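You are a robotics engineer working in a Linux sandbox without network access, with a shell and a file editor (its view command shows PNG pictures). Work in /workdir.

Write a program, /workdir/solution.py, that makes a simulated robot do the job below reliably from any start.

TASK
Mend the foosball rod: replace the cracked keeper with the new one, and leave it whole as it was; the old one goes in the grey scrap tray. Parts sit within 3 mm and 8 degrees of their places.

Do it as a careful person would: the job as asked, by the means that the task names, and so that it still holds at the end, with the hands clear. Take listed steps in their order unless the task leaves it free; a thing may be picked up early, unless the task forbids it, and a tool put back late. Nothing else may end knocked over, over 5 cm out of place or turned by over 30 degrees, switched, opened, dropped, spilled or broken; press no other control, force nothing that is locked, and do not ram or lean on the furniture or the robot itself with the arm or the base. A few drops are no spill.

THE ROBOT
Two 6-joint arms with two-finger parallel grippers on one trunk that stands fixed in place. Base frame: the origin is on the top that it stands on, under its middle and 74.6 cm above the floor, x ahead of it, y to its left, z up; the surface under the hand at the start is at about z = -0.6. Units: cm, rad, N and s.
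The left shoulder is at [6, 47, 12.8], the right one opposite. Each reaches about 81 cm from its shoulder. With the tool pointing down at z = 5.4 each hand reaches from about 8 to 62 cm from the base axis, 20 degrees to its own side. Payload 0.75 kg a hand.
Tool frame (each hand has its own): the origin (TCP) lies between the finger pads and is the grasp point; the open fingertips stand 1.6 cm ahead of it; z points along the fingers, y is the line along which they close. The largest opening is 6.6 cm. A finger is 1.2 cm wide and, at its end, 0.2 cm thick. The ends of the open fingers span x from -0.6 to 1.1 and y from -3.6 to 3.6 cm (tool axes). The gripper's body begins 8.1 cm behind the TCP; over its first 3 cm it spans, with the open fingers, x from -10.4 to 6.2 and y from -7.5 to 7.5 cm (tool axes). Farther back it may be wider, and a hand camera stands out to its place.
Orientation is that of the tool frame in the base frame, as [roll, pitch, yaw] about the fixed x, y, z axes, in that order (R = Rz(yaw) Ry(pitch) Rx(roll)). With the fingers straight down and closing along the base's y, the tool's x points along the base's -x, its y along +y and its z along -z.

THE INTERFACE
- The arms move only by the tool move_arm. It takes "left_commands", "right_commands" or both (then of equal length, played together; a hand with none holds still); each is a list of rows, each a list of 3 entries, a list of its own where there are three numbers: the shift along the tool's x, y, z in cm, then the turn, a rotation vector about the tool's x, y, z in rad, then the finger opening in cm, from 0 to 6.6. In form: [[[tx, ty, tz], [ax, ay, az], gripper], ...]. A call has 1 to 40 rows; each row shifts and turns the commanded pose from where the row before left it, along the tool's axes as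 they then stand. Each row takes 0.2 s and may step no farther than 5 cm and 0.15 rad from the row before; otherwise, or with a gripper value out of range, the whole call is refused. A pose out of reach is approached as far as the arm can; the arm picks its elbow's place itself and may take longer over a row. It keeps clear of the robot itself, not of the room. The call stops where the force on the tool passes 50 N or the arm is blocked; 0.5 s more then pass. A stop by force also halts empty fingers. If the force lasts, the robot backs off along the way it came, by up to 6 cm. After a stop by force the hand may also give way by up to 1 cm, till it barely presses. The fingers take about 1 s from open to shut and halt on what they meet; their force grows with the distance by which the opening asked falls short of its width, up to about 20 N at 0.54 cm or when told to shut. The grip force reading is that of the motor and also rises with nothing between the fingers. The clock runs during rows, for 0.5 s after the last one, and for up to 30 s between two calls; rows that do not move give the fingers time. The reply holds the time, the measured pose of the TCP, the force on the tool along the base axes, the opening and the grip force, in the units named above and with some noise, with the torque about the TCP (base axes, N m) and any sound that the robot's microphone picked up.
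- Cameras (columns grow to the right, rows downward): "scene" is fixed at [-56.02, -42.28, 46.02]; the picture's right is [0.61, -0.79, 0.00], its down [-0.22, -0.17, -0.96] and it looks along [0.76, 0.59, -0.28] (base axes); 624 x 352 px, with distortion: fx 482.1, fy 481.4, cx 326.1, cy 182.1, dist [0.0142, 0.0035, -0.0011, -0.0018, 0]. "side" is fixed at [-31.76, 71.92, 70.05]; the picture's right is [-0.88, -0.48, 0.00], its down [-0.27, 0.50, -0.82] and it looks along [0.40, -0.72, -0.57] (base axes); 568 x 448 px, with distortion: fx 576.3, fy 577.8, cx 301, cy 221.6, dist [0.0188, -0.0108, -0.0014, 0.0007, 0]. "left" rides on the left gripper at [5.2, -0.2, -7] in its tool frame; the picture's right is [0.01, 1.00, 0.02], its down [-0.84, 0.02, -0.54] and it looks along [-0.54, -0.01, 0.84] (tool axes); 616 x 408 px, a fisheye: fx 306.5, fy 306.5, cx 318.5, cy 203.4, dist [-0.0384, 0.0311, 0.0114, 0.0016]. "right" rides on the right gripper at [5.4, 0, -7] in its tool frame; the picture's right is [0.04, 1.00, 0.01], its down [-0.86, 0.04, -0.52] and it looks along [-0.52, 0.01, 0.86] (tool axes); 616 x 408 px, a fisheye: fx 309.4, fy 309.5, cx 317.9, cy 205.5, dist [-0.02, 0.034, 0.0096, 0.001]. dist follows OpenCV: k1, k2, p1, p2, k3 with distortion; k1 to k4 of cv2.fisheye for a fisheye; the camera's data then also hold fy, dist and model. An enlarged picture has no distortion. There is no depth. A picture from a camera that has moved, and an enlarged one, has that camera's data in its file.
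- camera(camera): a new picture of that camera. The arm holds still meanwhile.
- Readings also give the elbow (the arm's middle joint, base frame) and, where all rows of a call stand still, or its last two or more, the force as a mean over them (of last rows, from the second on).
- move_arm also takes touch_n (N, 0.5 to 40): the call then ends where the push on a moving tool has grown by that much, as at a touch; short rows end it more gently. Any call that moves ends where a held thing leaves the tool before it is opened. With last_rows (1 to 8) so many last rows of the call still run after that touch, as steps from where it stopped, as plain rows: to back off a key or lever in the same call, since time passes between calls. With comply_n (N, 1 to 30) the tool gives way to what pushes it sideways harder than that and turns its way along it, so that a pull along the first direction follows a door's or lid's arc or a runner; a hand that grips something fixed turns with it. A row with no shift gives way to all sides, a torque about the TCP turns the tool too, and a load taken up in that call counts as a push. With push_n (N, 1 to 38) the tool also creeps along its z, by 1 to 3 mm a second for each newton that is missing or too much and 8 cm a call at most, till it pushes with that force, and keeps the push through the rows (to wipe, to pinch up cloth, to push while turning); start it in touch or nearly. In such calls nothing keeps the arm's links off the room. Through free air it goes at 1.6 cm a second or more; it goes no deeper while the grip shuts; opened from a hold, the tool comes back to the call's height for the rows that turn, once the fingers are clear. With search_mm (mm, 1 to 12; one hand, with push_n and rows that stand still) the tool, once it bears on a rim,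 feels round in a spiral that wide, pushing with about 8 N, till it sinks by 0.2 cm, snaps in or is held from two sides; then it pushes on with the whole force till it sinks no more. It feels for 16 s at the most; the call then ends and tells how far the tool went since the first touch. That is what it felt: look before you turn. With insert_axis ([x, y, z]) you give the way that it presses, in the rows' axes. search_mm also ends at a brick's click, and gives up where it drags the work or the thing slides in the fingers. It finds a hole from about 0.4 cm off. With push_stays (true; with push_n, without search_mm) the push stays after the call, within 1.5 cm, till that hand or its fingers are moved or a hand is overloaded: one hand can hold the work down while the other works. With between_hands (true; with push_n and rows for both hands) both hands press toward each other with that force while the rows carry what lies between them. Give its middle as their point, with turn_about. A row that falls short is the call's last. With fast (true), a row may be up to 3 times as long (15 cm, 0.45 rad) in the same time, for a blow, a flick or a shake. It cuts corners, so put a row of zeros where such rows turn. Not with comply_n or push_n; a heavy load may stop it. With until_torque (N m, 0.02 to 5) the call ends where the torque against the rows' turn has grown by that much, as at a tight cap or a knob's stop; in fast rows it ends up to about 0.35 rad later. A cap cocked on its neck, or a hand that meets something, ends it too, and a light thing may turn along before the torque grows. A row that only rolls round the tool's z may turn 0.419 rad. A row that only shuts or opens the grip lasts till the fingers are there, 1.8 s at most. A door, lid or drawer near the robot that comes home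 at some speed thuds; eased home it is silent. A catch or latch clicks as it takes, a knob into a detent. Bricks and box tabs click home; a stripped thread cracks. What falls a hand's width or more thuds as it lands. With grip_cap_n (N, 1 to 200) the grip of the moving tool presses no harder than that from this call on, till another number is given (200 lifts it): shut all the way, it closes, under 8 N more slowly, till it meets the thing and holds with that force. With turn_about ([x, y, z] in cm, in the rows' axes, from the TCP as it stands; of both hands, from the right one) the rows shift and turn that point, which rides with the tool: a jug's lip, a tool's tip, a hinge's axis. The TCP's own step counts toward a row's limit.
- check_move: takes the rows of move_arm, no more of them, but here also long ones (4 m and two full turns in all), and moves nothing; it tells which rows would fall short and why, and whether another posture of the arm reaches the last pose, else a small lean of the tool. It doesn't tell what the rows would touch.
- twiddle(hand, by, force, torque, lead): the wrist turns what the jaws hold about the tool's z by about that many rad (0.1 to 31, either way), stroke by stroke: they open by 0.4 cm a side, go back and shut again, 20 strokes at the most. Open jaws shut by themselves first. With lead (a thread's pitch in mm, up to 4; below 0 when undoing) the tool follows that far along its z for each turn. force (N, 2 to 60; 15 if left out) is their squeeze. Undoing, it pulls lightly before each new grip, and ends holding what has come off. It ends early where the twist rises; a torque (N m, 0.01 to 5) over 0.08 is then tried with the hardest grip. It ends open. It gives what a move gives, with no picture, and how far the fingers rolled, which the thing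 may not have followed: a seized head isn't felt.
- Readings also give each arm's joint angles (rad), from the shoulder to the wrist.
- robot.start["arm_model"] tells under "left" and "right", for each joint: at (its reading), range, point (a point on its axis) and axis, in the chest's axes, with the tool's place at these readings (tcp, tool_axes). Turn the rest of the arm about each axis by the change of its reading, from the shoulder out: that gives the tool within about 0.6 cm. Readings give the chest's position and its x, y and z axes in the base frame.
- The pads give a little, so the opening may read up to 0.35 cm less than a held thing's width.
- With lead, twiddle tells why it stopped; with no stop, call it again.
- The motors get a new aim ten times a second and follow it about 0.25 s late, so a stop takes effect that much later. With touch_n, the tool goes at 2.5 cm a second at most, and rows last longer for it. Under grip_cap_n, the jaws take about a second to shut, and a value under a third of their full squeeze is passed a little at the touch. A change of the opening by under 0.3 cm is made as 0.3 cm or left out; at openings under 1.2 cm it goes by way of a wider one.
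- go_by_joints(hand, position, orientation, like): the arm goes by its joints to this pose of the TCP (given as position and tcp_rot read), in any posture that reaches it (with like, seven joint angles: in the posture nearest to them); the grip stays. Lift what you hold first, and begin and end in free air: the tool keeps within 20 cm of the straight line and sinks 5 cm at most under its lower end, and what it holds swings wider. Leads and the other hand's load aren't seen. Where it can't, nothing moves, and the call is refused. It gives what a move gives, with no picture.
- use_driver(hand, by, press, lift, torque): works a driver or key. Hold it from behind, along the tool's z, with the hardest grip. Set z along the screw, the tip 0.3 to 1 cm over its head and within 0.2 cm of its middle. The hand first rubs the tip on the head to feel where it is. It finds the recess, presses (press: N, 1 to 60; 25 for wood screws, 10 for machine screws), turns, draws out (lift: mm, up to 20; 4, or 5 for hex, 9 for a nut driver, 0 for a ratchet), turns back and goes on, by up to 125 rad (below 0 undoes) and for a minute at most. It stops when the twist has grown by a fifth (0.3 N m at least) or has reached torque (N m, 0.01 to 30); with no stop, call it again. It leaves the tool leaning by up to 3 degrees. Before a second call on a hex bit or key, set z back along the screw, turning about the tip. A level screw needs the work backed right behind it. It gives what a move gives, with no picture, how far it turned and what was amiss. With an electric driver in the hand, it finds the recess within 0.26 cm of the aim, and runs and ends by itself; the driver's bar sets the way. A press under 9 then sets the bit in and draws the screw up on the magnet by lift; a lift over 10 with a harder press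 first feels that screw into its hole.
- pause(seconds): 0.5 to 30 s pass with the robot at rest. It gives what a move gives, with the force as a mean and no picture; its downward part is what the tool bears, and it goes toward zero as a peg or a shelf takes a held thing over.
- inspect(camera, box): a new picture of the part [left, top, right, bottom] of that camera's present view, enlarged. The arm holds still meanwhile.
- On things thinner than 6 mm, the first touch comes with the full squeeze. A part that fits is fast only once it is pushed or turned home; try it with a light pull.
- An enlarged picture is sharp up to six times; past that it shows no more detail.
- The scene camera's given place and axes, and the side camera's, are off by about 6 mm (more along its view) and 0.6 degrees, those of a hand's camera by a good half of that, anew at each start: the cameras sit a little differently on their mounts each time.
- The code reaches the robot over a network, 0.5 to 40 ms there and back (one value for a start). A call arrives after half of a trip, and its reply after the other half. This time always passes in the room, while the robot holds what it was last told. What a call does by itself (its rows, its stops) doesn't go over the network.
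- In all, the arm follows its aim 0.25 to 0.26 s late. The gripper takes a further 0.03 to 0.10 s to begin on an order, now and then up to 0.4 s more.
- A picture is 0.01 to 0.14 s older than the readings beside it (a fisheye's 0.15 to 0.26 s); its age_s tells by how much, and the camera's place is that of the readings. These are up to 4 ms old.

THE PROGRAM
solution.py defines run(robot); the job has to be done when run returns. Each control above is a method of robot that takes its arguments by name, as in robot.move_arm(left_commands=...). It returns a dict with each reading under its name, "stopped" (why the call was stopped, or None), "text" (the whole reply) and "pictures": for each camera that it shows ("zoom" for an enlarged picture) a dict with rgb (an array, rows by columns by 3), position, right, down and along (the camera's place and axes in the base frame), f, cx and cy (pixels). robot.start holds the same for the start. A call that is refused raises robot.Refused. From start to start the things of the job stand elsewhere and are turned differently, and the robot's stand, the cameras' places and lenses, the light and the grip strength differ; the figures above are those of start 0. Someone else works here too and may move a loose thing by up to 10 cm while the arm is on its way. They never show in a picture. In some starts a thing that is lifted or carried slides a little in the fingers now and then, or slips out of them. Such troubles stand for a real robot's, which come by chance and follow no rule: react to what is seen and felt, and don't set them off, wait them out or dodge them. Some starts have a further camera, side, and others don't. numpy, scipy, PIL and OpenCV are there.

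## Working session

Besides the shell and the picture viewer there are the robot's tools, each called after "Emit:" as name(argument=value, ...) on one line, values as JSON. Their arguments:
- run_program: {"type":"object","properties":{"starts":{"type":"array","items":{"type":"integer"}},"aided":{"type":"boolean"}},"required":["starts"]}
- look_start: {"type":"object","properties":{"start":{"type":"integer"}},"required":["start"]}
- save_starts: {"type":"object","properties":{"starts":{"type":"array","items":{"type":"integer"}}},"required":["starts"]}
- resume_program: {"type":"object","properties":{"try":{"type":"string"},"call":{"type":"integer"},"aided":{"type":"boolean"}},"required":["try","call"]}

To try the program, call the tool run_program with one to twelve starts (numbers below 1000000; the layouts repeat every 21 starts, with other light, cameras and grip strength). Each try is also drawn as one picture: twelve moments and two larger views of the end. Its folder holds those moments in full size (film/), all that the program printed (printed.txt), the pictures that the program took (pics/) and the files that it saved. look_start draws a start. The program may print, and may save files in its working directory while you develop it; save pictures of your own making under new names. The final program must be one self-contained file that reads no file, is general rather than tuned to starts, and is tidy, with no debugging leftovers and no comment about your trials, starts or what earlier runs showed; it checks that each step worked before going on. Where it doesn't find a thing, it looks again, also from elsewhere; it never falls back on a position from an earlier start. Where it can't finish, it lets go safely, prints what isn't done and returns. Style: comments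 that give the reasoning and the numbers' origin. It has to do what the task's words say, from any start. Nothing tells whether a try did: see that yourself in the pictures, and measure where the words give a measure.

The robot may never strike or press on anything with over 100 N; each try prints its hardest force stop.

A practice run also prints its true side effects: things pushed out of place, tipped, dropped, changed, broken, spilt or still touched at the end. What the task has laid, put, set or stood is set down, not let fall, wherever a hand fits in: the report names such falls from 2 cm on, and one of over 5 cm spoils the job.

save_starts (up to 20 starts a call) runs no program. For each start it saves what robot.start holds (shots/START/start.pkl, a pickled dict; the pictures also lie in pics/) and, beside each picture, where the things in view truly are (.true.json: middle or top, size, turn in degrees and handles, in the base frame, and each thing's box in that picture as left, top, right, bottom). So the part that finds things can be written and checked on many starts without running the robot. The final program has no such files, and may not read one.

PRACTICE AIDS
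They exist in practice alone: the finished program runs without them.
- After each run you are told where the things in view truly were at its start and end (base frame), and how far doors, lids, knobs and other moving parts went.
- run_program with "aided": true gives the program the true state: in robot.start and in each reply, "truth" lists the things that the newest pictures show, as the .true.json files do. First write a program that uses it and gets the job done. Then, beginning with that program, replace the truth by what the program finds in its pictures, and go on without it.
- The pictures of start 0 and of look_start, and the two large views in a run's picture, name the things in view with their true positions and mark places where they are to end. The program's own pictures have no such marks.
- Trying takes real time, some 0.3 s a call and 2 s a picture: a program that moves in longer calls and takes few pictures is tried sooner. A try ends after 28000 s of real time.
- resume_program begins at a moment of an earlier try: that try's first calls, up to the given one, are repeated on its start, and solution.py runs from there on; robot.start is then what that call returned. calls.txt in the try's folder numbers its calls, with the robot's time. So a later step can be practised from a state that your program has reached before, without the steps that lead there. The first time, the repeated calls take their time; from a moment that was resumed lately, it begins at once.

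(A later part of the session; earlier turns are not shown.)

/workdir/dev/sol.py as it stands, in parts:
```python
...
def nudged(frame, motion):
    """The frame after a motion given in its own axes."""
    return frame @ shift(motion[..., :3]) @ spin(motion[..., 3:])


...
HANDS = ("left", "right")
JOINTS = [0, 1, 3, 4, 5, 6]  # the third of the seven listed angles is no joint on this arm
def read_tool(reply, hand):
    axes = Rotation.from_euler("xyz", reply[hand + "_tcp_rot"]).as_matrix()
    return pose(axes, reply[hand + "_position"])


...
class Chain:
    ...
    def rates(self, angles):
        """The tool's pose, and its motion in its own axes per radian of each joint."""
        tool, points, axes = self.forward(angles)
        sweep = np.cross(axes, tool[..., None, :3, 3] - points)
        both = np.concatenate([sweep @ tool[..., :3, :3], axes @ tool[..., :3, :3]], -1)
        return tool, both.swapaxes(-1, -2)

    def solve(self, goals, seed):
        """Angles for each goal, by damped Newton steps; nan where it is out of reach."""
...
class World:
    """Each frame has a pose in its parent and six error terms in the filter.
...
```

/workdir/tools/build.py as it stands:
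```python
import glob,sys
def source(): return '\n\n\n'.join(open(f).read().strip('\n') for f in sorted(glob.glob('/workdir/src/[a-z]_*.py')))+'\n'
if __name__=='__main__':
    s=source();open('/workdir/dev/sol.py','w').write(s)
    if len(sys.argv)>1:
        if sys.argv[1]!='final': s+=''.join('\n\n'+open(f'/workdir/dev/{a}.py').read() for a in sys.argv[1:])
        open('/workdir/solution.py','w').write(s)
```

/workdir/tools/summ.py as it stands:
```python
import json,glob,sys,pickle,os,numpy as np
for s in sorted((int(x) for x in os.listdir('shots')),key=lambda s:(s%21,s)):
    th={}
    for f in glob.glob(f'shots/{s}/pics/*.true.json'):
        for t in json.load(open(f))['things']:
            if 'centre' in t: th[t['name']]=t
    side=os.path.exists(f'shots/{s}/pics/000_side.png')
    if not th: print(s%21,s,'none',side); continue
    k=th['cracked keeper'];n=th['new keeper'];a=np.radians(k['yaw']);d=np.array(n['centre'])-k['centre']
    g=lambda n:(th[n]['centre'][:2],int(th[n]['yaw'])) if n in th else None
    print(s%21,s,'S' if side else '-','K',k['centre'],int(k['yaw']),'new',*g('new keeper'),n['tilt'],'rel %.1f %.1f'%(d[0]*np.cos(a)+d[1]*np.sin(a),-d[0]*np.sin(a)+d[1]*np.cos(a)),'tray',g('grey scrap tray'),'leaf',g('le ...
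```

```bash
cd /workdir && ls runs/011_start15 && grep -v "pic \|  #" runs/011_start15/log.txt | cut -c1-170
```

```text
calls.txt
film
film.png
log.txt
pics
printed.txt
replies.pkl
solution.py
tiles.pkl
1 t7 l survey>retire>travel 31 p [13.98 27.11 14.54] F [ 3. -6.  4.] g 6.6 0.0
3 t13 r survey>retire>travel 27 p [ 15.91 -26.08  14.56] F [3. 5. 4.] g 6.6 0.1
34 t25 r remove_bumper>take_off>take>grip 4 p [24.92 -1.66 14.91] F [-3.  2.  2.] g 4.79 0.0
35 t28 r remove_bumper>take_off>take>travel 11 p [12.32  0.31  7.11] F [ 7. -1. -2.] g 4.79 0.0
37 t29 r remove_bumper>take_off>take>settle 3 p [12.27 -0.09  4.07] F [-0.  1.  4.] g 4.79 0.1
39 t30 r remove_bumper>take_off>take>settle 4 p [12.3  -0.14  0.57] F [-0.  0.  3.] g 4.79 0.1
40 t32 r remove_bumper>take_off>take>settle 2 p [12.32 -0.08  0.39] F [-1. -1.  2.] g 4.79 0.1
41 t32 r remove_bumper>take_off>take>settle 2 p [12.38  0.12  0.41] F [-7.  1. -1.] g 4.79 0.0
42 t33 r remove_bumper>take_off>take>settle 2 p [12.34 -0.08  0.47] F [-6.  2. -2.] g 4.79 0.1
44 t34 r remove_bumper>take_off>take>settle 2 p [12.3  -0.05  0.6 ] F [ 0.  0. -5.] g 4.79 0.1
45 t35 r remove_bumper>take_off>take>settle 2 p [12.4   0.12  0.47] F [-8.  2.  1.] g 4.79 0.1
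46 t36 r remove_bumper>take_off>take>settle 2 p [12.31  0.02  0.62] F [ 2.  0. -4.] g 4.79 0.1
47 t37 r remove_bumper>take_off>take>settle 2 p [12.5  -0.09  0.43] F [-2.  1.  3.] g 4.79 0.0
48 t38 r remove_bumper>take_off>take>settle 2 p [12.29 -0.02  0.58] F [ 5. -3. -2.] g 4.79 0.1
49 t40 r remove_bumper>take_off>take>grip 4 p [12.23 -0.01  0.64] F [ 5. -2. -0.] g 3.09 29.6
   => check_hold bumper [ 0.01  0.01  0.02 -0.12 -0.51  0.05] hand [ 0.31 -0.01  0.58] x [ 1.    0.   -0.01]
51 t42 r remove_bumper>take_off>slide 4 p [12.24 -0.01  0.62] F [-13.   1.   5.] g 3.09 30.6
52 t43 r remove_bumper>take_off>slide 4 p [13.09 -0.04  0.55] F [-9.  0.  3.] g 3.09 30.4 heard: pop
53 t44 r remove_bumper>take_off>slide 4 p [14.15  0.05  0.44] F [-7.  1.  2.] g 3.09 29.8
54 t46 r remove_bumper>take_off>slide 4 p [15.07  0.04  0.11] F [-8.  2.  0.] g 3.09 30.3
55 t47 r remove_bumper>take_off>slide 4 p [15.72  0.14  0.16] F [-8.  2.  0.] g 3.09 30.0
56 t48 r remove_bumper>take_off>slide>relax 6 p [15.73  0.19  0.16] F [-3.  2.  0.] g 3.09 30.3
   => check_hold bumper [ 3.49  0.23 -0.46 -0.63 -1.15 -0.16] hand [ 0.29 -0.01  0.59] x [ 1.    0.   -0.01]
   => check_hold bumper [ 3.5   0.23 -0.45 -0.65 -1.33 -0.1 ] hand [ 0.29 -0.01  0.58] x [ 1.    0.   -0.01]
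61 t56 r remove_bumper>park>lower>carry>travel 33 p [27.77  9.95 -5.25] F [-0.  1.  4.] g 3.09 29.7
   => check_hold bumper [  14.96    9.86   -5.78   -1.59    0.26 -100.04] hand [ 0.29 -0.01  0.59] x [ 1.    0.   -0.02]
65 t58 r remove_bumper>park>lower>steer>settle 3 p [27.78 10.23 -7.33] F [0. 1. 4.] g 3.09 29.8
66 t59 r remove_bumper>park>lower>touch_down 3 p [27.81 10.22 -7.51] F [0. 2. 4.] g 3.09 29.9
67 t60 r remove_bumper>park>lower>touch_down 3 p [27.76 10.19 -7.65] F [-0.  1.  4.] g 3.09 29.6
68 t61 r remove_bumper>park>lower>touch_down 3 p [27.78 10.16 -7.74] F [ 7. -2. 15.] g 3.09 29.9
69 t63 r remove_bumper>park>lower>touch_down>relax 6 p [27.78 10.16 -7.74] F [ 5. -4.  5.] g 3.09 29.6
70 t64 r remove_bumper>park>let_go>grip 4 p [27.26 10.3  -7.42] F [-5. -2.  4.] g 4.42 0.1
71 t67 r remove_bumper>park>let_go 10 p [30.9   9.66 -1.38] F [-1.  2. -5.] g 4.59 0.1
   => let_go bumper [  13.46   10.24   -8.26    1.08   -1.12 -100.51]
75 t74 r remove_bumper>retire>travel 30 p [24.87 -0.67 14.74] F [-0.  1. -4.] g 4.59 0.1
76 t76 l remove_pin>take_off>take>grip 4 p [-28.85  -5.99  14.06] F [6. 3. 4.] g 3.4 0.0
77 t82 l remove_pin>take_off>take>travel 31 p [ 2.89 -6.16  5.94] F [-15.   1.  -3.] g 3.4 0.1
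79 t84 l remove_pin>take_off>take>settle 4 p [ 1.54 -4.43  2.67] F [21. -1.  1.] g 3.4 0.3
80 t85 l remove_pin>take_off>take>settle 2 p [ 1.38 -4.35  3.65] F [ 2. -0. -4.] g 3.4 0.0
82 t86 l remove_pin>take_off>take>settle 4 p [ 0.41 -2.45  0.89] F [17.  1.  0.] g 3.4 0.0
83 t87 l remove_pin>take_off>take>settle 2 p [ 0.34 -2.59  0.84] F [15.  1. -1.] g 3.4 0.1
85 t88 l remove_pin>take_off>take>settle 2 p [ 0.37 -2.66  0.74] F [18.  0. -0.] g 3.4 0.0
86 t90 l remove_pin>take_off>take>grip 4 p [ 0.35 -2.69  0.73] F [ 7.  0. -0.] g 1.63 30.5
   => check_hold pin [ 0.02  0.03 -0.   -0.1   0.72  0.37] hand [0.11 0.01 0.91] x [ 0.87 -0.01 -0.49]
88 t91 l remove_pin>take_off>slide 4 p [ 0.38 -2.69  0.74] F [-4.  7. -5.] g 1.63 29.9
89 t93 l remove_pin>take_off>slide 4 p [ 0.39 -2.7   0.74] F [ 4. 11. -4.] g 1.63 30.5
90 t94 l remove_pin>take_off>slide 4 p [ 0.4  -2.74  0.78] F [10. 15. -6.] g 1.67 30.4
91 t95 l remove_pin>take_off>slide 4 p [ 0.41 -5.65  0.93] F [-3.  2. -1.] g 1.67 30.4 heard: pop
92 t97 l remove_pin>take_off>slide 3 p [ 0.44 -6.11  0.94] F [2. 0. 0.] g 1.67 30.2
93 t98 l remove_pin>take_off>slide>relax 6 p [ 0.42 -6.11  0.95] F [-3.  1. -0.] g 1.67 30.2
   => check_hold pin [ 3.41  0.08  0.18 -0.03  0.12  0.32] hand [0.09 0.01 0.93] x [ 0.86 -0.   -0.5 ]
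97 t106 l remove_pin>retire>travel 36 p [-28.4   -5.79  15.23] F [6. 2. 4.] g 1.67 29.6
98 t108 r scrap_old>take_off>take>grip 4 p [24.87 -0.68 14.74] F [-1.  1. -3.] g 4.59 0.0
99 t112 r scrap_old>take_off>take>travel 16 p [ 1.66 -0.09  6.97] F [ 7. -1. -1.] g 4.59 0.1
101 t113 r scrap_old>take_off>take>settle 4 p [0.81 0.05 3.81] F [-2.  1.  3.] g 4.59 0.1
103 t114 r scrap_old>take_off>take>settle 4 p [-0.05 -0.07  0.72] F [ 0. -1.  4.] g 4.59 0.1
104 t116 r scrap_old>take_off>take>settle 2 p [-0.04 -0.08  0.6 ] F [-2. -0.  3.] g 4.59 0.1
106 t117 r scrap_old>take_off>take>grip 4 p [-0.   0.   0.5] F [-0.  0.  4.] g 2.75 29.8
   => check_hold old [-0.02  0.04 -0.02  0.83 -0.17  0.1 ] hand [0.11 0.   0.49] x [ 0.97  0.   -0.26]
108 t119 r scrap_old>take_off>slide 4 p [ 0.4 -0.1  0.5] F [-10.   1.   9.] g 2.75 30.1
109 t120 r scrap_old>take_off>slide 4 p [ 1.14 -0.08  0.5 ] F [-11.   2.   7.] g 2.75 29.9
110 t122 r scrap_old>take_off>slide 4 p [ 2.01 -0.09  0.5 ] F [-10.   2.   7.] g 2.75 29.8
111 t123 r scrap_old>take_off>slide 4 p [ 2.84 -0.09  0.51] F [-9.  2.  6.] g 2.75 30.6
112 t124 r scrap_old>take_off>slide 4 p [ 3.63 -0.06  0.53] F [-9.  2.  6.] g 2.75 30.4
113 t126 r scrap_old>take_off>slide 4 p [ 4.41 -0.09  0.52] F [-9.  1.  6.] g 2.75 30.2
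114 t127 r scrap_old>take_off>slide 4 p [ 5.24 -0.09  0.52] F [-9.  2.  5.] g 2.75 30.2
115 t128 r scrap_old>take_off>slide 4 p [ 6.02 -0.08  0.52] F [-9.  2.  4.] g 2.75 30.5
116 t129 r scrap_old>take_off>slide 4 p [ 6.89 -0.05  0.55] F [-9.  1.  5.] g 2.75 30.3
117 t131 r scrap_old>take_off>slide 4 p [7.68 0.06 0.54] F [-9.  1.  3.] g 2.75 29.9
118 t132 r scrap_old>take_off>slide 4 p [8.46 0.03 0.54] F [-8.  1.  3.] g 2.75 29.9
119 t133 r scrap_old>take_off>slide 4 p [9.26 0.04 0.56] F [-8.  1.  4.] g 2.75 30.1
120 t135 r scrap_old>take_off>slide 4 p [10.07  0.03  0.55] F [-9. -0.  4.] g 2.75 29.5
121 t136 r scrap_old>take_off>slide 4 p [10.91  0.05  0.57] F [-7. -0.  4.] g 2.75 29.5
122 t137 r scrap_old>take_off>slide 4 p [11.62  0.05  0.56] F [-8. -0.  4.] g 2.75 30.2
123 t139 r scrap_old>take_off>slide 4 p [12.38  0.05  0.55] F [-9. -0.  4.] g 2.75 29.9
124 t140 r scrap_old>take_off>slide 4 p [13.26  0.03  0.55] F [-8.  0.  3.] g 2.75 30.4
125 t142 r scrap_old>take_off>slide 4 p [14.15  0.05  0.56] F [-9. -1.  3.] g 2.75 29.8
126 t143 r scrap_old>take_off>slide 4 p [15.11  0.29  0.2 ] F [-7.  2. -2.] g 2.75 29.8
127 t144 r scrap_old>take_off>slide 4 p [15.84  0.29  0.2 ] F [-7.  2. -1.] g 2.75 30.4
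128 t146 r scrap_old>take_off>slide>relax 6 p [15.82  0.24  0.2 ] F [-3.  0. -3.] g 2.75 30.5
   => check_hold old [15.86  0.23 -0.36  0.35 -1.08 -0.1 ] hand [0.1 0.  0.5] x [ 0.97  0.   -0.26]
   => locate tray [-18.37 -15.08  -9.72   0.37  -0.67   1.19]
   => check_hold old [15.87  0.23 -0.35  0.37 -1.03 -0.08] hand [0.1  0.   0.49] x [ 0.97  0.   -0.26]
136 t155 r scrap_old>carry>travel 38 p [ -8.78 -11.9   20.29] F [12.  0. -8.] g 2.75 30.5
137 t160 r scrap_old>carry>travel 22 p [-19.46 -15.45   3.19] F [-2. -1.  2.] g 2.75 30.1
   => check_hold old [-19.79 -15.51   2.74  -7.68  43.13  20.39] hand [0.09 0.01 0.5 ] x [ 0.97  0.   -0.26]
   => locate tray [-18.18 -15.33  -9.72   0.99  -0.38   0.93]
144 t162 r scrap_old>settle 5 p [-19.25 -15.38  -2.14] F [-18.  -1.   0.] g 2.75 30.0
145 t163 r scrap_old>settle 2 p [-19.43 -15.5   -1.74] F [ 0.  0. -5.] g 2.75 29.9
146 t164 r scrap_old>settle 2 p [-19.39 -15.47  -1.7 ] F [-2. -1. -4.] g 2.75 30.2
147 t165 r scrap_old>settle 2 p [-19.5  -15.34  -1.05] F [-0.  1. -5.] g 2.75 29.9
148 t166 r scrap_old>settle 2 p [-19.45 -15.59  -1.61] F [-19.  -1.  -1.] g 2.75 29.8
149 t167 r scrap_old>settle 2 p [-19.37 -15.49  -1.43] F [-4.  1. -5.] g 2.75 30.0
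150 t170 r scrap_old 14 p [-16.7  -14.56  -4.74] F [-2.  0.  7.] g 2.79 30.4
151 t171 r scrap_old>touch_down 3 p [-16.71 -14.53  -4.91] F [-2. -0.  7.] g 2.75 30.4
152 t172 r scrap_old>touch_down 3 p [-16.77 -14.53  -5.04] F [-0.  0.  7.] g 2.75 30.3
153 t174 r scrap_old>touch_down 3 p [-16.69 -14.49  -5.24] F [-2. -1.  7.] g 2.75 29.8
154 t175 r scrap_old>touch_down 3 p [-16.69 -14.45  -5.53] F [1. 0. 6.] g 2.75 30.5
155 t176 r scrap_old>touch_down 3 p [-16.67 -14.45  -5.71] F [-1.  0.  7.] g 2.75 29.8
156 t177 r scrap_old>touch_down 3 p [-16.61 -14.43  -5.97] F [-1. -0.  7.] g 2.75 30.5
157 t178 r scrap_old>touch_down 3 p [-16.59 -14.41  -6.2 ] F [-1.  0.  7.] g 2.75 29.6
158 t179 r scrap_old>touch_down 3 p [-16.61 -14.4   -6.54] F [-0. -0.  7.] g 2.75 30.0
159 t180 r scrap_old>touch_down 3 p [-16.61 -14.37  -6.66] F [-0. -0.  6.] g 2.75 30.1
160 t181 r scrap_old>touch_down 3 p [-16.67 -14.38  -6.74] F [-2.  0.  9.] g 2.75 29.8
161 t183 r scrap_old>touch_down>relax 6 p [-16.65 -14.37  -6.74] F [ 4. -0.  2.] g 2.75 29.4
162 t185 r scrap_old>let_go>grip 4 p [-16.56 -14.42  -6.79] F [ 5. -0.  0.] g 4.28 0.0
163 t187 r scrap_old>let_go 10 p [-13.08 -13.12  -1.29] F [-12.  -1.  -3.] g 4.28 0.0
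   => let_go old [-16.45 -14.34  -7.78 -16.26  88.7   16.11]
   => locate new [ 10.22   8.29  -1.35   0.03   0.08 -80.05]
169 t189 r put_on>take>grip 4 p [-13.07 -13.14  -1.3 ] F [-11.  -0.  -2.] g 4.28 0.1
170 t198 r put_on>take>travel 38 p [-2.02  2.48  7.55] F [-3.  1. -3.] g 4.28 0.2
171 t205 r put_on>take>travel 34 p [ 9.92 10.22  6.38] F [-1.  0.  3.] g 4.28 0.0
   => locate new [ 10.2    8.32  -1.38  -0.05  -0.16 -79.97]
175 t206 r put_on>take>settle 4 p [10.05  9.17  2.54] F [-1.  1.  4.] g 4.28 0.1
   => locate new [ 10.19   8.39  -1.4   -0.15  -0.28 -80.12]
177 t208 r put_on>take>settle 4 p [10.17  8.33 -0.52] F [-1.  1.  3.] g 4.28 0.1
178 t209 r put_on>take>settle 2 p [10.21  8.3  -0.79] F [-2.  1.  4.] g 4.28 0.1
   => locate new [ 10.13   8.33  -1.38  -0.1   -0.15 -79.99]
180 t210 r put_on>take>grip 4 p [10.19  8.32 -0.84] F [ 3. -2.  3.] g 2.75 30.1
   => check_hold new [ 10.15   8.37  -1.38   0.02  -0.28 -80.09] hand [ 0.15 -0.01  0.51] x [ 0.97 -0.   -0.26]
182 t212 r put_on 5 p [10.16  8.29  1.  ] F [-0. -0. -7.] g 2.75 29.6
   => check_hold new [ 10.16   8.3    0.46  -0.04  -1.22 -80.  ] hand [ 0.15 -0.01  0.52] x [ 0.97 -0.   -0.26]
184 t221 r put_on>carry>travel 38 p [17.12 -0.19  2.08] F [-0. -0.  3.] g 2.75 30.2
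185 t222 r put_on>carry>travel 5 p [16.91 -0.12  0.91] F [1. 0. 2.] g 2.75 29.8
   => check_hold new [16.98 -0.08  0.34  0.51  0.19 -0.34] hand [ 0.15 -0.01  0.51] x [ 0.97  0.   -0.26]
189 t223 r put_on>steer>settle 2 p [15.61  0.01  0.57] F [ 6. -2. -1.] g 2.75 29.5
   => check_hold new [15.68  0.02  0.01  0.3   0.22  0.07] hand [ 0.15 -0.01  0.51] x [ 0.97  0.   -0.26]
193 t225 r put_on 3 p [15.24  0.06  0.6 ] F [ 6. -2. -2.] g 2.75 30.3
194 t226 r put_on 3 p [14.91  0.    0.6 ] F [ 6. -1. -2.] g 2.75 29.7
195 t227 r put_on 3 p [14.56 -0.04  0.51] F [ 6. -2. -1.] g 2.75 30.5
196 t228 r put_on>slide 4 p [13.7  -0.02  0.56] F [ 6. -1. -1.] g 2.75 30.4
197 t230 r put_on>slide 4 p [12.79 -0.02  0.55] F [ 6. -1. -2.] g 2.75 30.2
198 t231 r put_on>slide 4 p [12.25  0.03  0.58] F [13. -3.  2.] g 2.75 29.8
199 t232 r put_on>slide 3 p [11.96  0.04  0.58] F [17. -3.  4.] g 2.75 30.2
200 t233 r put_on>slide 3 p [11.79  0.04  0.58] F [19. -4.  5.] g 2.75 29.3
201 t234 r put_on>slide 3 p [11.61  0.05  0.59] F [18. -3.  4.] g 2.75 30.0
202 t236 r put_on>slide 3 p [11.37  0.02  0.59] F [19. -2.  5.] g 2.75 30.0
203 t237 r put_on>slide 3 p [11.1   0.02  0.59] F [18. -2.  4.] g 2.75 29.6
204 t238 r put_on>slide 3 p [10.81  0.01  0.57] F [16. -2.  3.] g 2.75 29.8
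205 t239 r put_on>slide 3 p [10.3  -0.02  0.59] F [11. -2.  1.] g 2.75 30.0
206 t240 r put_on>slide 4 p [ 9.81 -0.06  0.58] F [11. -2. -0.] g 2.75 30.3
207 t242 r put_on>slide 4 p [ 9.14 -0.07  0.58] F [10. -2. -1.] g 2.75 29.8
208 t243 r put_on>slide 4 p [ 8.53 -0.09  0.59] F [ 7. -2. -3.] g 2.75 30.1
209 t244 r put_on>slide 4 p [ 7.76 -0.08  0.61] F [ 8. -1. -3.] g 2.75 30.5
210 t246 r put_on>slide 4 p [ 7.08 -0.08  0.57] F [ 8. -0. -3.] g 2.75 30.4
211 t247 r put_on>slide 4 p [ 6.37 -0.08  0.61] F [ 8. -1. -4.] g 2.75 30.0
212 t248 r put_on>slide 4 p [ 5.58 -0.07  0.59] F [ 8. -0. -3.] g 2.75 30.2
213 t250 r put_on>slide 4 p [ 4.95 -0.08  0.57] F [ 8. -1. -3.] g 2.75 30.2
214 t251 r put_on>slide 4 p [ 4.11 -0.09  0.58] F [ 8. -1. -2.] g 2.75 30.1
215 t252 r put_on>slide 4 p [ 3.52 -0.08  0.58] F [ 8. -0. -3.] g 2.75 29.7
216 t254 r put_on>slide 4 p [ 2.86 -0.08  0.59] F [ 9. -0. -3.] g 2.75 30.0
217 t255 r put_on>slide 4 p [ 2.12 -0.06  0.57] F [ 9. -0. -3.] g 2.75 29.9
218 t256 r put_on>slide 4 p [ 1.47 -0.06  0.56] F [ 9. -1. -4.] g 2.75 29.4
219 t258 r put_on>slide 4 p [ 0.86 -0.08  0.6 ] F [ 9. -0. -3.] g 2.75 29.9
220 t259 r put_on>slide 4 p [ 0.18 -0.05  0.57] F [10.  1. -3.] g 2.75 29.6
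221 t260 r put_on>slide 4 p [-0.09 -0.06  0.59] F [18. -1. -0.] g 2.75 30.2
222 t262 r put_on>slide 3 p [-0.11 -0.06  0.59] F [22. -2.  1.] g 2.75 29.8
223 t263 r put_on>slide>relax 6 p [-0.11 -0.06  0.59] F [10. -2. -1.] g 2.75 29.4
   => check_hold new [-0.03 -0.05  0.07  0.75  0.21 -0.1 ] hand [ 0.17 -0.    0.5 ] x [ 0.97  0.   -0.22]
227 t265 r put_on>let_go>grip 4 p [-0.17 -0.07  0.61] F [ 6. -1. -0.] g 4.28 0.0
228 t268 r put_on>let_go 10 p [ 1.26 -0.11  6.95] F [-1. -0. -5.] g 4.28 0.1
   => let_go new [-0.03 -0.04 -0.02  1.5  -0.1  -0.05]
232 t272 r put_on>retire>travel 16 p [25.12 -0.84 15.2 ] F [-6.  1.  3.] g 4.28 0.1
   => check_hold pin [  3.5  -28.49  14.22  14.18 -76.52 -83.29] hand [0.09 0.01 0.94] x [ 0.86 -0.   -0.51]
234 t279 l put_on>carry>travel 34 p [ 0.42 -6.74  0.5 ] F [ 3. -0.  3.] g 1.63 30.2
   => check_hold pin [ 4.01  0.09 -0.26 -0.77  0.18 -0.19] hand [0.09 0.01 0.94] x [ 0.86 -0.01 -0.51]
238 t280 l put_on>steer>settle 2 p [ 0.22 -5.8  -0.  ] F [15. -1. -2.] g 1.63 29.9
239 t281 l put_on>steer>settle 2 p [ 0.31 -5.63  0.67] F [ 7. -1. -3.] g 1.63 29.3
240 t282 l put_on>steer>settle 2 p [ 0.35 -5.73  0.84] F [ 3.  0. -4.] g 1.63 30.5
   => check_hold pin [ 3.02  0.02  0.06 -0.12  0.24  0.02] hand [0.09 0.01 0.93] x [ 0.86 -0.01 -0.51]
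244 t284 l put_on 3 p [ 0.38 -5.4   0.8 ] F [14. -1. -0.] g 1.63 30.0
245 t285 l put_on 3 p [ 0.36 -4.93  0.74] F [16. -1. -0.] g 1.63 28.9
246 t286 l put_on 3 p [ 0.27 -4.53  0.74] F [16. -1. -1.] g 1.63 29.9
247 t287 l put_on>slide 4 p [ 0.32 -4.23  0.92] F [-14.  -3.  -9.] g 1.63 30.2
248 t289 l put_on>slide 4 p [ 0.34 -3.97  0.9 ] F [ 9. -8.  3.] g 1.63 30.4
249 t290 l put_on>slide 4 p [ 0.28 -3.29  0.92] F [-18.  -9.  -5.] g 1.63 29.6
250 t291 l put_on>slide 4 p [ 0.24 -3.21  0.88] F [ 10. -13.   5.] g 1.63 29.7
251 t293 l put_on>slide 4 p [ 0.23 -3.07  0.94] F [-23. -17.  -6.] g 1.63 30.0
252 t294 l put_on>slide 5 p [ 0.19 -2.64  0.92] F [  9. -19.   6.] g 1.63 29.9 heard: snap
253 t296 l put_on>slide 4 p [ 0.16 -2.62  0.93] F [-16. -24.   0.] g 1.63 30.7
254 t297 l put_on>slide 4 p [ 0.15 -2.62  0.93] F [  3. -26.   7.] g 1.67 30.2
255 t298 l put_on>slide 4 p [ 0.13 -2.6   0.93] F [ -9. -28.   4.] g 1.67 29.2
256 t300 l put_on>slide 4 p [ 0.13 -2.62  0.92] F [-13. -31.   4.] g 1.67 29.9
257 t301 l put_on>slide 4 p [ 0.11 -2.62  0.92] F [ -2. -34.   8.] g 1.67 29.8
258 t302 l put_on>slide 4 p [ 0.28 -2.64  0.9 ] F [ -7. -34.   6.] g 1.67 30.1 stops so far: 1 stopped in row 4 (left hand): the arm was blocked; the commanded pose is no
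259 t304 l put_on>slide>relax 6 p [ 0.27 -2.65  0.9 ] F [15. -1.  5.] g 1.67 29.8 stops so far: 1
   => check_hold pin [-0.03  0.    0.09  0.18 -2.26 -2.94] hand [ 0.11 -0.    0.93] x [ 0.86 -0.02 -0.5 ]
263 t306 l put_on>let_go>grip 4 p [ 0.25 -2.67  0.83] F [ 9. -0.  2.] g 3.2 0.1 stops so far: 1
264 t308 l put_on>let_go 10 p [ 2.2  -5.86  6.68] F [-18.   1.  -4.] g 3.2 0.1 stops so far: 1
   => let_go pin [-0.04  0.01  0.06 -0.18 -1.48 -0.97]
268 t315 l put_on>retire>travel 29 p [-28.13  -5.86  14.76] F [7. 2. 4.] g 3.2 0.1 stops so far: 1
   => locate bumper [  13.43   10.26   -8.27    1.13   -1.28 -100.5 ]
271 t317 r put_on>take>grip 4 p [25.14 -0.84 15.18] F [ 0.  0. -1.] g 4.76 0.0 stops so far: 1
272 t324 r put_on>take>travel 32 p [24.54  5.15 -3.04] F [-0. -0.  4.] g 4.76 0.1 stops so far: 1
   => locate bumper [  13.29   10.38   -8.38    1.23   -1.77 -100.72]
276 t325 r put_on>take>settle 4 p [25.32  7.67 -5.42] F [-2. -1.  4.] g 4.76 0.1 stops so far: 1
   => locate bumper [  13.29   10.44   -8.4     1.31   -1.9  -100.71]
278 t327 r put_on>take>settle 4 p [25.66 10.33 -7.95] F [-1. -1.  3.] g 4.76 0.0 stops so far: 1
279 t328 r put_on>take>settle 2 p [25.76 10.26 -7.82] F [-5.  1. -4.] g 4.76 0.0 stops so far: 1
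   => locate bumper [ 13.24  10.43  -8.4    1.26  -1.82 -99.72]
281 t329 r put_on>take>settle 2 p [25.59 10.21 -7.79] F [-5.  3. -3.] g 4.76 0.1 stops so far: 1
282 t330 r put_on>take>settle 2 p [25.91 10.28 -7.97] F [-2. -0.  4.] g 4.76 0.0 stops so far: 1
283 t331 r put_on>take>settle 2 p [25.77 10.22 -8.01] F [-1.  1.  4.] g 4.76 0.1 stops so far: 1
284 t332 r put_on>take>grip 4 p [25.72 10.22 -8.03] F [-0.  0.  3.] g 3.06 29.9 stops so far: 1
   => check_hold bumper [ 13.2   10.43  -8.43   1.91  -1.2  -99.48] hand [0.1  0.02 0.42] x [ 0.72  0.   -0.7 ]
286 t334 r put_on 5 p [25.71 10.12 -5.54] F [ 1.  1. -6.] g 3.06 30.1 stops so far: 1
   => check_hold bumper [  13.22   10.29   -5.88    3.24   -0.09 -100.04] hand [0.09 0.02 0.38] x [ 0.73  0.   -0.68]
288 t342 r put_on>carry>travel 38 p [16.99  0.3   1.37] F [0. 1. 3.] g 3.06 29.6 stops so far: 1
289 t344 r put_on>carry>travel 5 p [16.99  0.29  0.33] F [0. 1. 3.] g 3.06 30.5 stops so far: 1
   => check_hold bumper [ 4.38  0.07 -0.07 -0.28 -0.81  0.15] hand [0.13 0.02 0.35] x [ 0.72  0.01 -0.69]
293 t345 r put_on>steer>settle 2 p [15.64  0.08  0.4 ] F [ 5. -3.  1.] g 3.06 30.2 stops so far: 1
294 t346 r put_on>steer>settle 2 p [15.69  0.18  0.31] F [-1.  1.  3.] g 3.06 30.0 stops so far: 1
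   => check_hold bumper [ 3.06  0.02 -0.06 -0.33 -0.5  -0.21] hand [0.13 0.01 0.37] x [ 0.72  0.01 -0.7 ]
298 t348 r put_on 3 p [15.28  0.16  0.4 ] F [ 5. -3.  1.] g 3.06 30.2 stops so far: 1
299 t349 r put_on 3 p [14.97  0.27  0.27] F [ 5. -3.  1.] g 3.06 30.1 stops so far: 1
300 t350 r put_on 3 p [14.46  0.24  0.33] F [ 4. -3.  1.] g 3.06 30.0 stops so far: 1
301 t351 r put_on>slide 4 p [13.74  0.18  0.28] F [ 6. -3.  2.] g 3.06 30.2 stops so far: 1
302 t352 r put_on>slide 4 p [12.97  0.2   0.29] F [ 6. -3.  3.] g 3.06 30.1 stops so far: 1
303 t354 r put_on>slide 4 p [12.64  0.17  0.33] F [28. -5. 12.] g 3.06 29.6 heard: snap stops so far: 1
304 t355 r put_on>slide 4 p [12.24  0.12  0.23] F [37. -4. 10.] g 3.06 30.1 stops so far: 1
305 t356 r put_on>slide 3 p [12.07  0.11  0.18] F [38. -4.  8.] g 3.06 30.2 stops so far: 1
306 t358 r put_on>slide>relax 6 p [12.07  0.09  0.19] F [ 1. -4. -1.] g 3.03 29.8 stops so far: 1
   => check_hold bumper [ 0.01  0.   -0.01 -1.07  0.55 -0.24] hand [ 0.43  0.01 -0.15] x [ 0.74  0.01 -0.67]
313 t360 r put_on>let_go>grip 4 p [12.07  0.13  0.21] F [ 1. -2.  1.] g 4.56 0.0 stops so far: 1
314 t363 r put_on>let_go 10 p [16.92  2.59  4.61] F [-1.  0. -5.] g 4.56 0.1 stops so far: 1
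   => let_go bumper [ 0.02  0.   -0.02 -1.45 -0.3  -0.07]
318 t368 r put_on>retire>travel 18 p [24.8  -0.83 14.78] F [-1.  1. -5.] g 4.56 0.1 stops so far: 1
cpu 22.583410969
```

View /workdir/start0/pics/000_side.png

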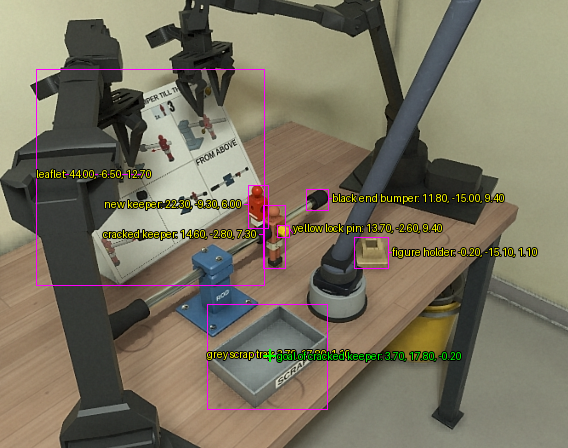

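```bash
cd /workdir && ls pics runs/002_start15/pics runs/004_start15/pics | head -80; cat runs/011_start15/printed.txt; python3 tools/summ.py 2>/dev/null | cut -c1-200 | head -40
```

```text
pics:
a.png
b.png
f0.png
f1.png
f2.png
f3.png
f36.png
f38.png
f7.png
f8.png
m.png
m_scene_0.png
m_scene_9.png
m_side_0.png
m_side_9.png

runs/002_start15/pics:
000_left.json
000_left.png
000_right.json
000_right.png
000_scene.json
000_scene.png
000_side.json
000_side.png
001_zoom.json
001_zoom.png
002_zoom.json
002_zoom.png
003_zoom.json
003_zoom.png
004_zoom.json
004_zoom.png
005_zoom.json
005_zoom.png
006_zoom.json
006_zoom.png
007_zoom.json
007_zoom.png
008_zoom.json
008_zoom.png

runs/004_start15/pics:
000_left.json
000_left.png
000_right.json
000_right.png
000_scene.json
000_scene.png
000_side.json
000_side.png
006_right.json
006_right.png
008_right.json
008_right.png
009_zoom.json
009_zoom.png
010_zoom.json
010_zoom.png
011_zoom.json
011_zoom.png
0 0 S K [14.6, -2.8, 7.3] -103 new [22.3, -9.3] -18 0 rel 4.6 9.0 tray ([3.7, 17.8], -105) leaf ([44.0, -6.5], -98)
0 21 S K [14.6, -2.8, 7.3] -103 new [22.3, -9.3] -18 0 rel 4.6 9.0 tray ([3.7, 17.8], -105) leaf ([44.0, -6.5], -98)
0 42 S K [14.6, -2.8, 7.3] -103 new [22.3, -9.3] -18 0 rel 4.6 9.0 tray ([3.7, 17.8], -105) leaf ([44.0, -6.5], -98)
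0 63 S K [14.6, -2.8, 7.3] -103 new [22.3, -9.3] -18 0 rel 4.6 9.0 tray ([3.7, 17.8], -105) leaf ([44.0, -6.6], -98)
1 1 none True
1 22 none True
2 2 S K [19.4, 0.1, 7.2] -92 new [13.2, -19.6] 48 0 rel 19.9 -5.5 tray ([5.2, 18.3], -89) leaf ([40.5, 7.0], -111)
2 23 S K [19.4, 0.1, 7.2] -92 new [13.2, -19.6] 48 0 rel 19.9 -5.5 tray ([5.2, 18.3], -89) leaf ([40.5, 7.0], -111)
3 3 S K [14.6, 0.0, 7.8] -100 new [17.3, -14.1] 101 0 rel 13.4 5.1 tray ([0.8, 19.6], -96) leaf ([37.3, -9.9], -93)
3 24 S K [14.6, 0.0, 7.8] -100 new [17.3, -14.1] 101 0 rel 13.4 5.1 tray ([0.8, 19.6], -96) leaf ([37.3, -10.0], -93)
4 4 S K [20.6, -1.1, 7.3] -94 new [23.7, -7.5] -54 0 rel 6.2 3.5 tray ([9.0, 17.2], -95) leaf ([41.2, 8.8], -95)
4 25 S K [20.6, -1.1, 7.3] -94 new [23.7, -7.5] -54 0 rel 6.2 3.5 tray ([9.0, 17.2], -95) leaf ([41.2, 8.8], -95)
4 46 S K [20.6, -1.1, 7.3] -94 new [23.7, -7.5] -54 0 rel 6.2 3.5 tray ([9.0, 17.2], -95) leaf ([41.2, 8.8], -95)
4 67 S K [20.6, -1.1, 7.3] -94 new [23.7, -7.5] -54 0 rel 6.2 3.5 tray ([9.0, 17.2], -95) leaf ([41.2, 8.8], -95)
5 5 S K [12.0, -2.1, 7.6] -102 new [19.1, -16.0] 85 0 rel 12.1 9.8 tray ([1.9, 18.6], -121) leaf ([39.4, -4.8], -115)
5 26 S K [12.0, -2.1, 7.6] -102 new [19.1, -16.0] 85 0 rel 12.1 9.8 tray ([1.9, 18.6], -121) leaf ([39.4, -4.8], -115)
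6 6 S K [18.0, -1.4, 7.7] -92 new [26.3, -10.4] -112 0 rel 8.7 8.6 tray ([2.9, 17.1], -103) leaf ([45.3, 5.5], -88)
6 27 S K [18.0, -1.4, 7.7] -92 new [26.3, -10.4] -112 0 rel 8.7 8.6 tray ([2.9, 17.1], -103) leaf ([45.3, 5.5], -88)
7 7 S K [15.8, 0.2, 7.0] -94 new [5.3, -19.8] -25 0 rel 20.7 -9.1 tray ([2.0, 19.5], -90) leaf ([39.7, -2.9], -82)
7 28 S K [15.8, 0.2, 7.0] -94 new [5.3, -19.8] -25 0 rel 20.7 -9.1 tray ([2.0, 19.5], -90) leaf ([39.7, -2.9], -82)
8 8 S K [10.9, -1.1, 7.5] -104 new [-0.3, -19.8] 76 0 rel 20.9 -6.3 tray ([-0.4, 20.3], -94) leaf ([32.0, -9.0], -88)
8 29 S K [10.9, -1.1, 7.5] -104 new [-0.3, -19.8] 76 0 rel 20.9 -6.3 tray ([-0.4, 20.3], -94) leaf ([32.0, -9.1], -88)
9 9 S K [18.4, -2.0, 6.9] -98 new [9.5, -0.3] -7 0 rel -0.4 -9.0 tray ([3.4, 17.1], -99) leaf ([41.7, -9.2], -80)
9 30 S K [18.4, -2.0, 6.9] -98 new [9.5, -0.4] -7 0 rel -0.3 -9.0 tray ([3.4, 17.1], -99) leaf ([41.7, -9.2], -80)
9 51 S K [18.4, -2.0, 6.9] -98 new [9.5, -0.3] -7 0 rel -0.4 -9.0 tray ([3.4, 17.1], -99) leaf ([41.7, -9.2], -80)
10 10 S K [12.9, -5.5, 7.0] -97 new [11.7, -24.4] -17 0 rel 18.9 1.1 tray None leaf ([30.9, -2.9], -104)
10 31 S K [12.9, -5.5, 7.0] -97 new [11.7, -24.4] -17 0 rel 18.9 1.1 tray None leaf None
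10 52 S K [12.9, -5.5, 7.0] -97 new [11.7, -24.4] -17 0 rel 18.9 1.1 tray None leaf ([30.9, -2.9], -104)
11 11 none True
11 32 none True
12 12 S K [9.4, -2.4, 7.1] -104 new [11.9, -20.7] -77 0 rel 17.2 6.9 tray ([0.2, 17.8], -97) leaf ([36.4, -11.6], -111)
12 33 S K [9.4, -2.4, 7.1] -104 new [11.9, -20.7] -77 0 rel 17.2 6.9 tray ([0.2, 17.8], -97) leaf ([36.4, -11.6], -111)
12 54 S K [9.4, -2.4, 7.1] -104 new [11.9, -20.7] -77 0 rel 17.2 6.9 tray ([0.2, 17.8], -97) leaf ([36.4, -11.6], -111)
13 13 S K [12.8, -1.5, 7.3] -99 new [22.0, -4.3] -19 0 rel 1.3 9.5 tray ([0.1, 18.4], -95) leaf ([40.6, -11.0], -103)
14 14 S K [17.5, -1.6, 7.7] -94 new [22.5, -13.7] -59 0 rel 11.7 5.8 tray ([2.4, 18.6], -105) leaf ([43.6, 4.6], -85)
15 15 S K [19.0, -1.5, 7.2] -94 new [26.6, -12.2] 6 0 rel 10.1 8.3 tray ([4.9, 17.3], -93) leaf ([50.1, 7.6], -88)
16 16 S K [13.3, -3.3, 7.7] -97 new [5.1, -22.0] 22 0 rel 19.6 -5.9 tray ([1.1, 16.7], -95) leaf ([39.0, -8.3], -98)
17 17 S K [10.8, -0.8, 7.0] -100 new [20.3, 0.2] 94 0 rel -2.6 9.2 tray None leaf ([38.3, 1.4], -97)
18 18 S K [19.7, -0.4, 7.4] -89 new [26.8, -0.7] 169 0 rel 0.4 7.1 tray ([3.7, 17.4], -99) leaf ([45.6, 7.5], -97)
19 19 S K [16.5, -5.9, 7.1] -100 new [8.8, -20.1] -81 0 rel 15.3 -5.1 tray ([4.0, 14.8], -98) leaf ([43.0, 1.8], -80)
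```

View /workdir/runs/011_start15/film.png

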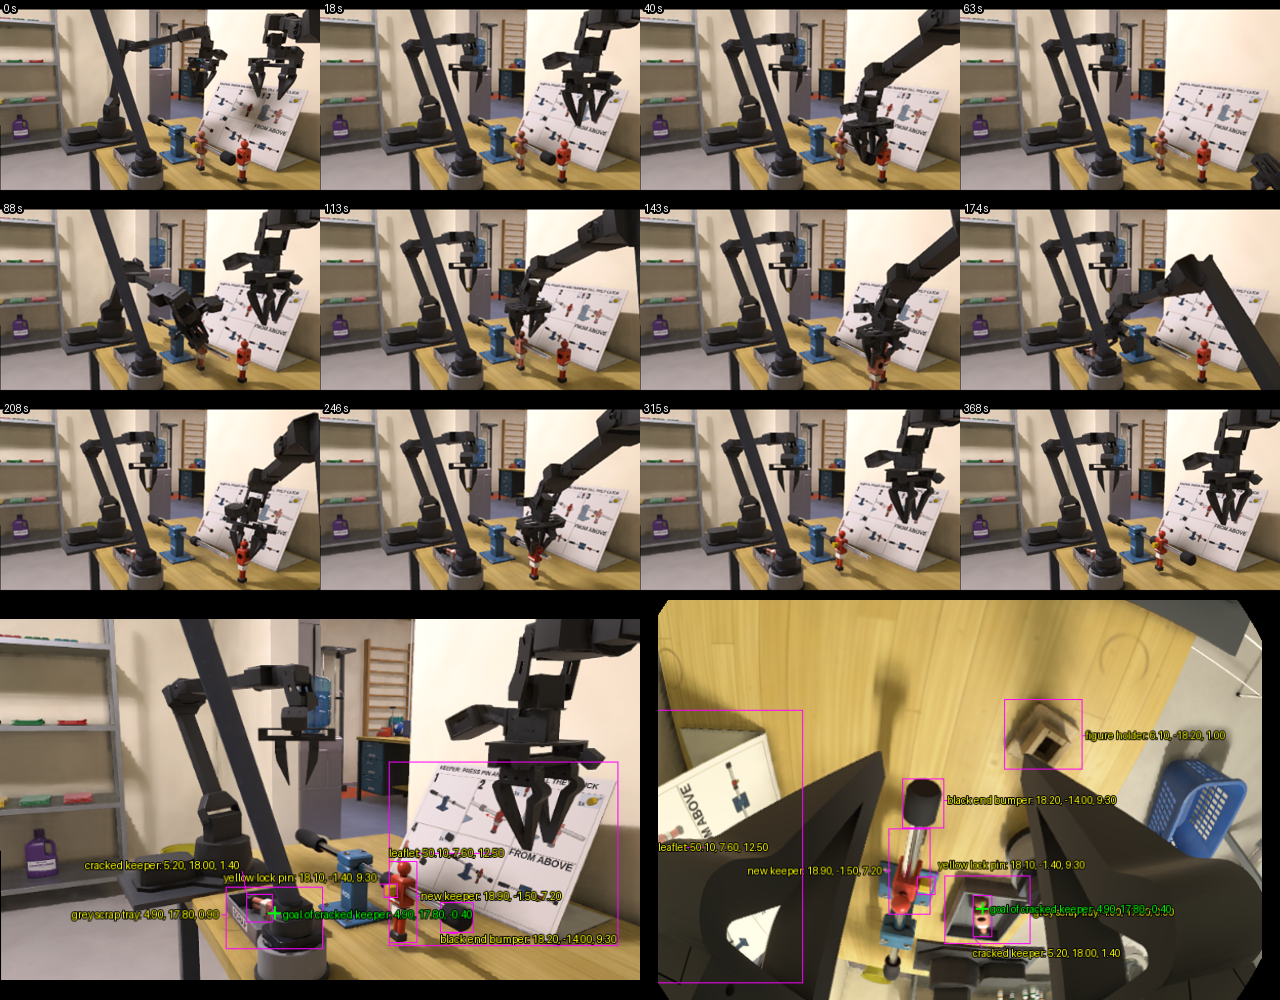

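```bash
cd /workdir && export OMP_NUM_THREADS=1 && ls runs/*/replies.pkl; cat dev/replay.py; cat > dev/tq.py <<'E'
import sys,pickle;sys.path.insert(0,'/workdir/dev')
from sol import *
np.set_printoptions(precision=2,suppress=True,linewidth=200)
def load(run):
    start,R=pickle.load(open(f'/workdir/runs/{run}/replies.pkl','rb'))
    w=World(start);cmd={h:read_tool(start,h) for h in HANDS};out={h:[] for h in HANDS}
    for n,(k,a,o) in enumerate(R):
        if k!='move_arm':continue
        h='left' if 'left_commands' in a else 'right';c=w.chains[h]
        for r in a[h+'_commands']: cmd[h]=nudged(cmd[h],np.r_[r[0],r[1]])
        T=read_tool(o,h);q=c.solve(T,np.array(o[h+'_joint angles'])[JOINTS]);qc=c.solve(cmd[h],q)
        F=np.array(o.get(h+'_mean force',o[h+'_wrist_force']));M=np.array(o[h+'_wrist_torque']);F0=np.array(o[h+'_wrist_force'])
        J=c.rates(q)[1];tau=J.T@np.r_[F0@T[:3,:3]/100,M@T[:3,:3]]
        if o['stopped']: cmd[h]=T;print(n+1,o['stopped']);continue
        out[h].append(np.r_[n+1,qc-q,tau,q])
    return {h:np.array(v) for h,v in out.items()},R
if __name__=='__main__':
  for run in sys.argv[1:]:
    D,R=load(run)
    for h,d in D.items():
        print(run,h,len(d))
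        for j in range(6):
            A=np.c_[d[:,1+j],np.ones(len(d))];k=np.linalg.lstsq(A,d[:,7+j],rcond=None)[0]
            print('  j',j,'K %.1f off %.3f res %.3f'%(k[0],k[1],(A@k-d[:,7+j]).std()),'|tau| pct',np.percentile(abs(d[:,7+j]),[25,50,65,80,95]))
  print(R[55][2]['text']);print(R[257][2]['text'] if len(R)>257 else '')
E
python3 tools/build.py; python3 dev/tq.py 009_start15 011_start15
python3 - <<'E'
import glob,json,collections
S=collections.defaultdict(set)
for f in glob.glob('/workdir/shots/*/pics/*.true.json'):
    t=json.load(open(f));t=t if isinstance(t,list) else t.get('things',t)
    for x in t:
        if 'size' in x: S[x['name']].add(tuple(x['size']))
for k,v in S.items(): print(k,len(v),sorted(v)[0],sorted(v)[-1])
E
```

```text
runs/011_start15/replies.pkl
"""replay(run, upto) -> namespace of the program, job, with the state just after call `upto`"""
import pickle,glob,os,cv2,sys,numpy as np
class Stop(BaseException): pass
def replay(run,upto,own=True):
    D=f'/workdir/runs/{run}';start,R=pickle.load(open(D+'/replies.pkl','rb'))
    files=iter(sorted([f for f in glob.glob(D+'/pics/*.png') if '/000_' not in f],key=lambda f:int(os.path.basename(f).split('_')[0])))
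    class Rb:
        Refused=type('Refused',(Exception,),{});n=0
        def __getattr__(s,k):
            def call(**a):
                if s.n>=min(upto,len(R)): raise Stop
                kk,aa,o=R[s.n];s.n+=1
                if kk!=k: print('diverged at',s.n);raise Stop
                o={**o,'pictures':{c:{**p,'rgb':cv2.imread(next(files))[:,:,::-1].copy()} for c,p in o['pictures'].items()}}
                return o
            return call
    r=Rb();r.start=start;os.makedirs('/tmp/rp',exist_ok=True);os.chdir('/tmp/rp');g={'__name__':'sol'}
    exec(compile(open(D+'/solution.py' if own else '/workdir/solution.py').read(),'solution.py','exec'),g)
    init=g['Job'].__init__
    def i(s,robot): init(s,robot);g['job']=s
    g['Job'].__init__=i;vi=g['View'].__init__
    def v(s,*a): vi(s,*a);g['last_view']=s
    g['View'].__init__=v
    try: g['run'](r)
    except Stop: pass
    except g['Setback'] as e: print('setback',e)
    os.chdir('/workdir');g.pop('__name__');return g
new keeper 1 (3.6, 2.8, 13.1) (3.6, 2.8, 13.1)
yellow lock pin 1 (1.9, 1.9, 4.3) (1.9, 1.9, 4.3)
black end bumper 1 (3.2, 3.2, 3.4) (3.2, 3.2, 3.4)
cracked keeper 1 (3.6, 2.8, 13.1) (3.6, 2.8, 13.1)
grey scrap tray 33 (14.8, 11.4) (18.4, 11.4, 3.6)
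leaflet 1 (42.0, 19.3, 26.5) (42.0, 19.3, 26.5)
figure holder 1 (7.0, 6.0, 3.4) (7.0, 6.0, 3.4)Traceback (most recent call last):
  File "/workdir/dev/tq.py", line 19, in <module>
    D,R=load(run)
        ~~~~^^^^^
  File "/workdir/dev/tq.py", line 5, in load
    start,R=pickle.load(open(f'/workdir/runs/{run}/replies.pkl','rb'))
                        ~~~~^^^^^^^^^^^^^^^^^^^^^^^^^^^^^^^^^^^^^^^^^
FileNotFoundError: [Errno 2] No such file or directory: '/workdir/runs/009_start15/replies.pkl'
```

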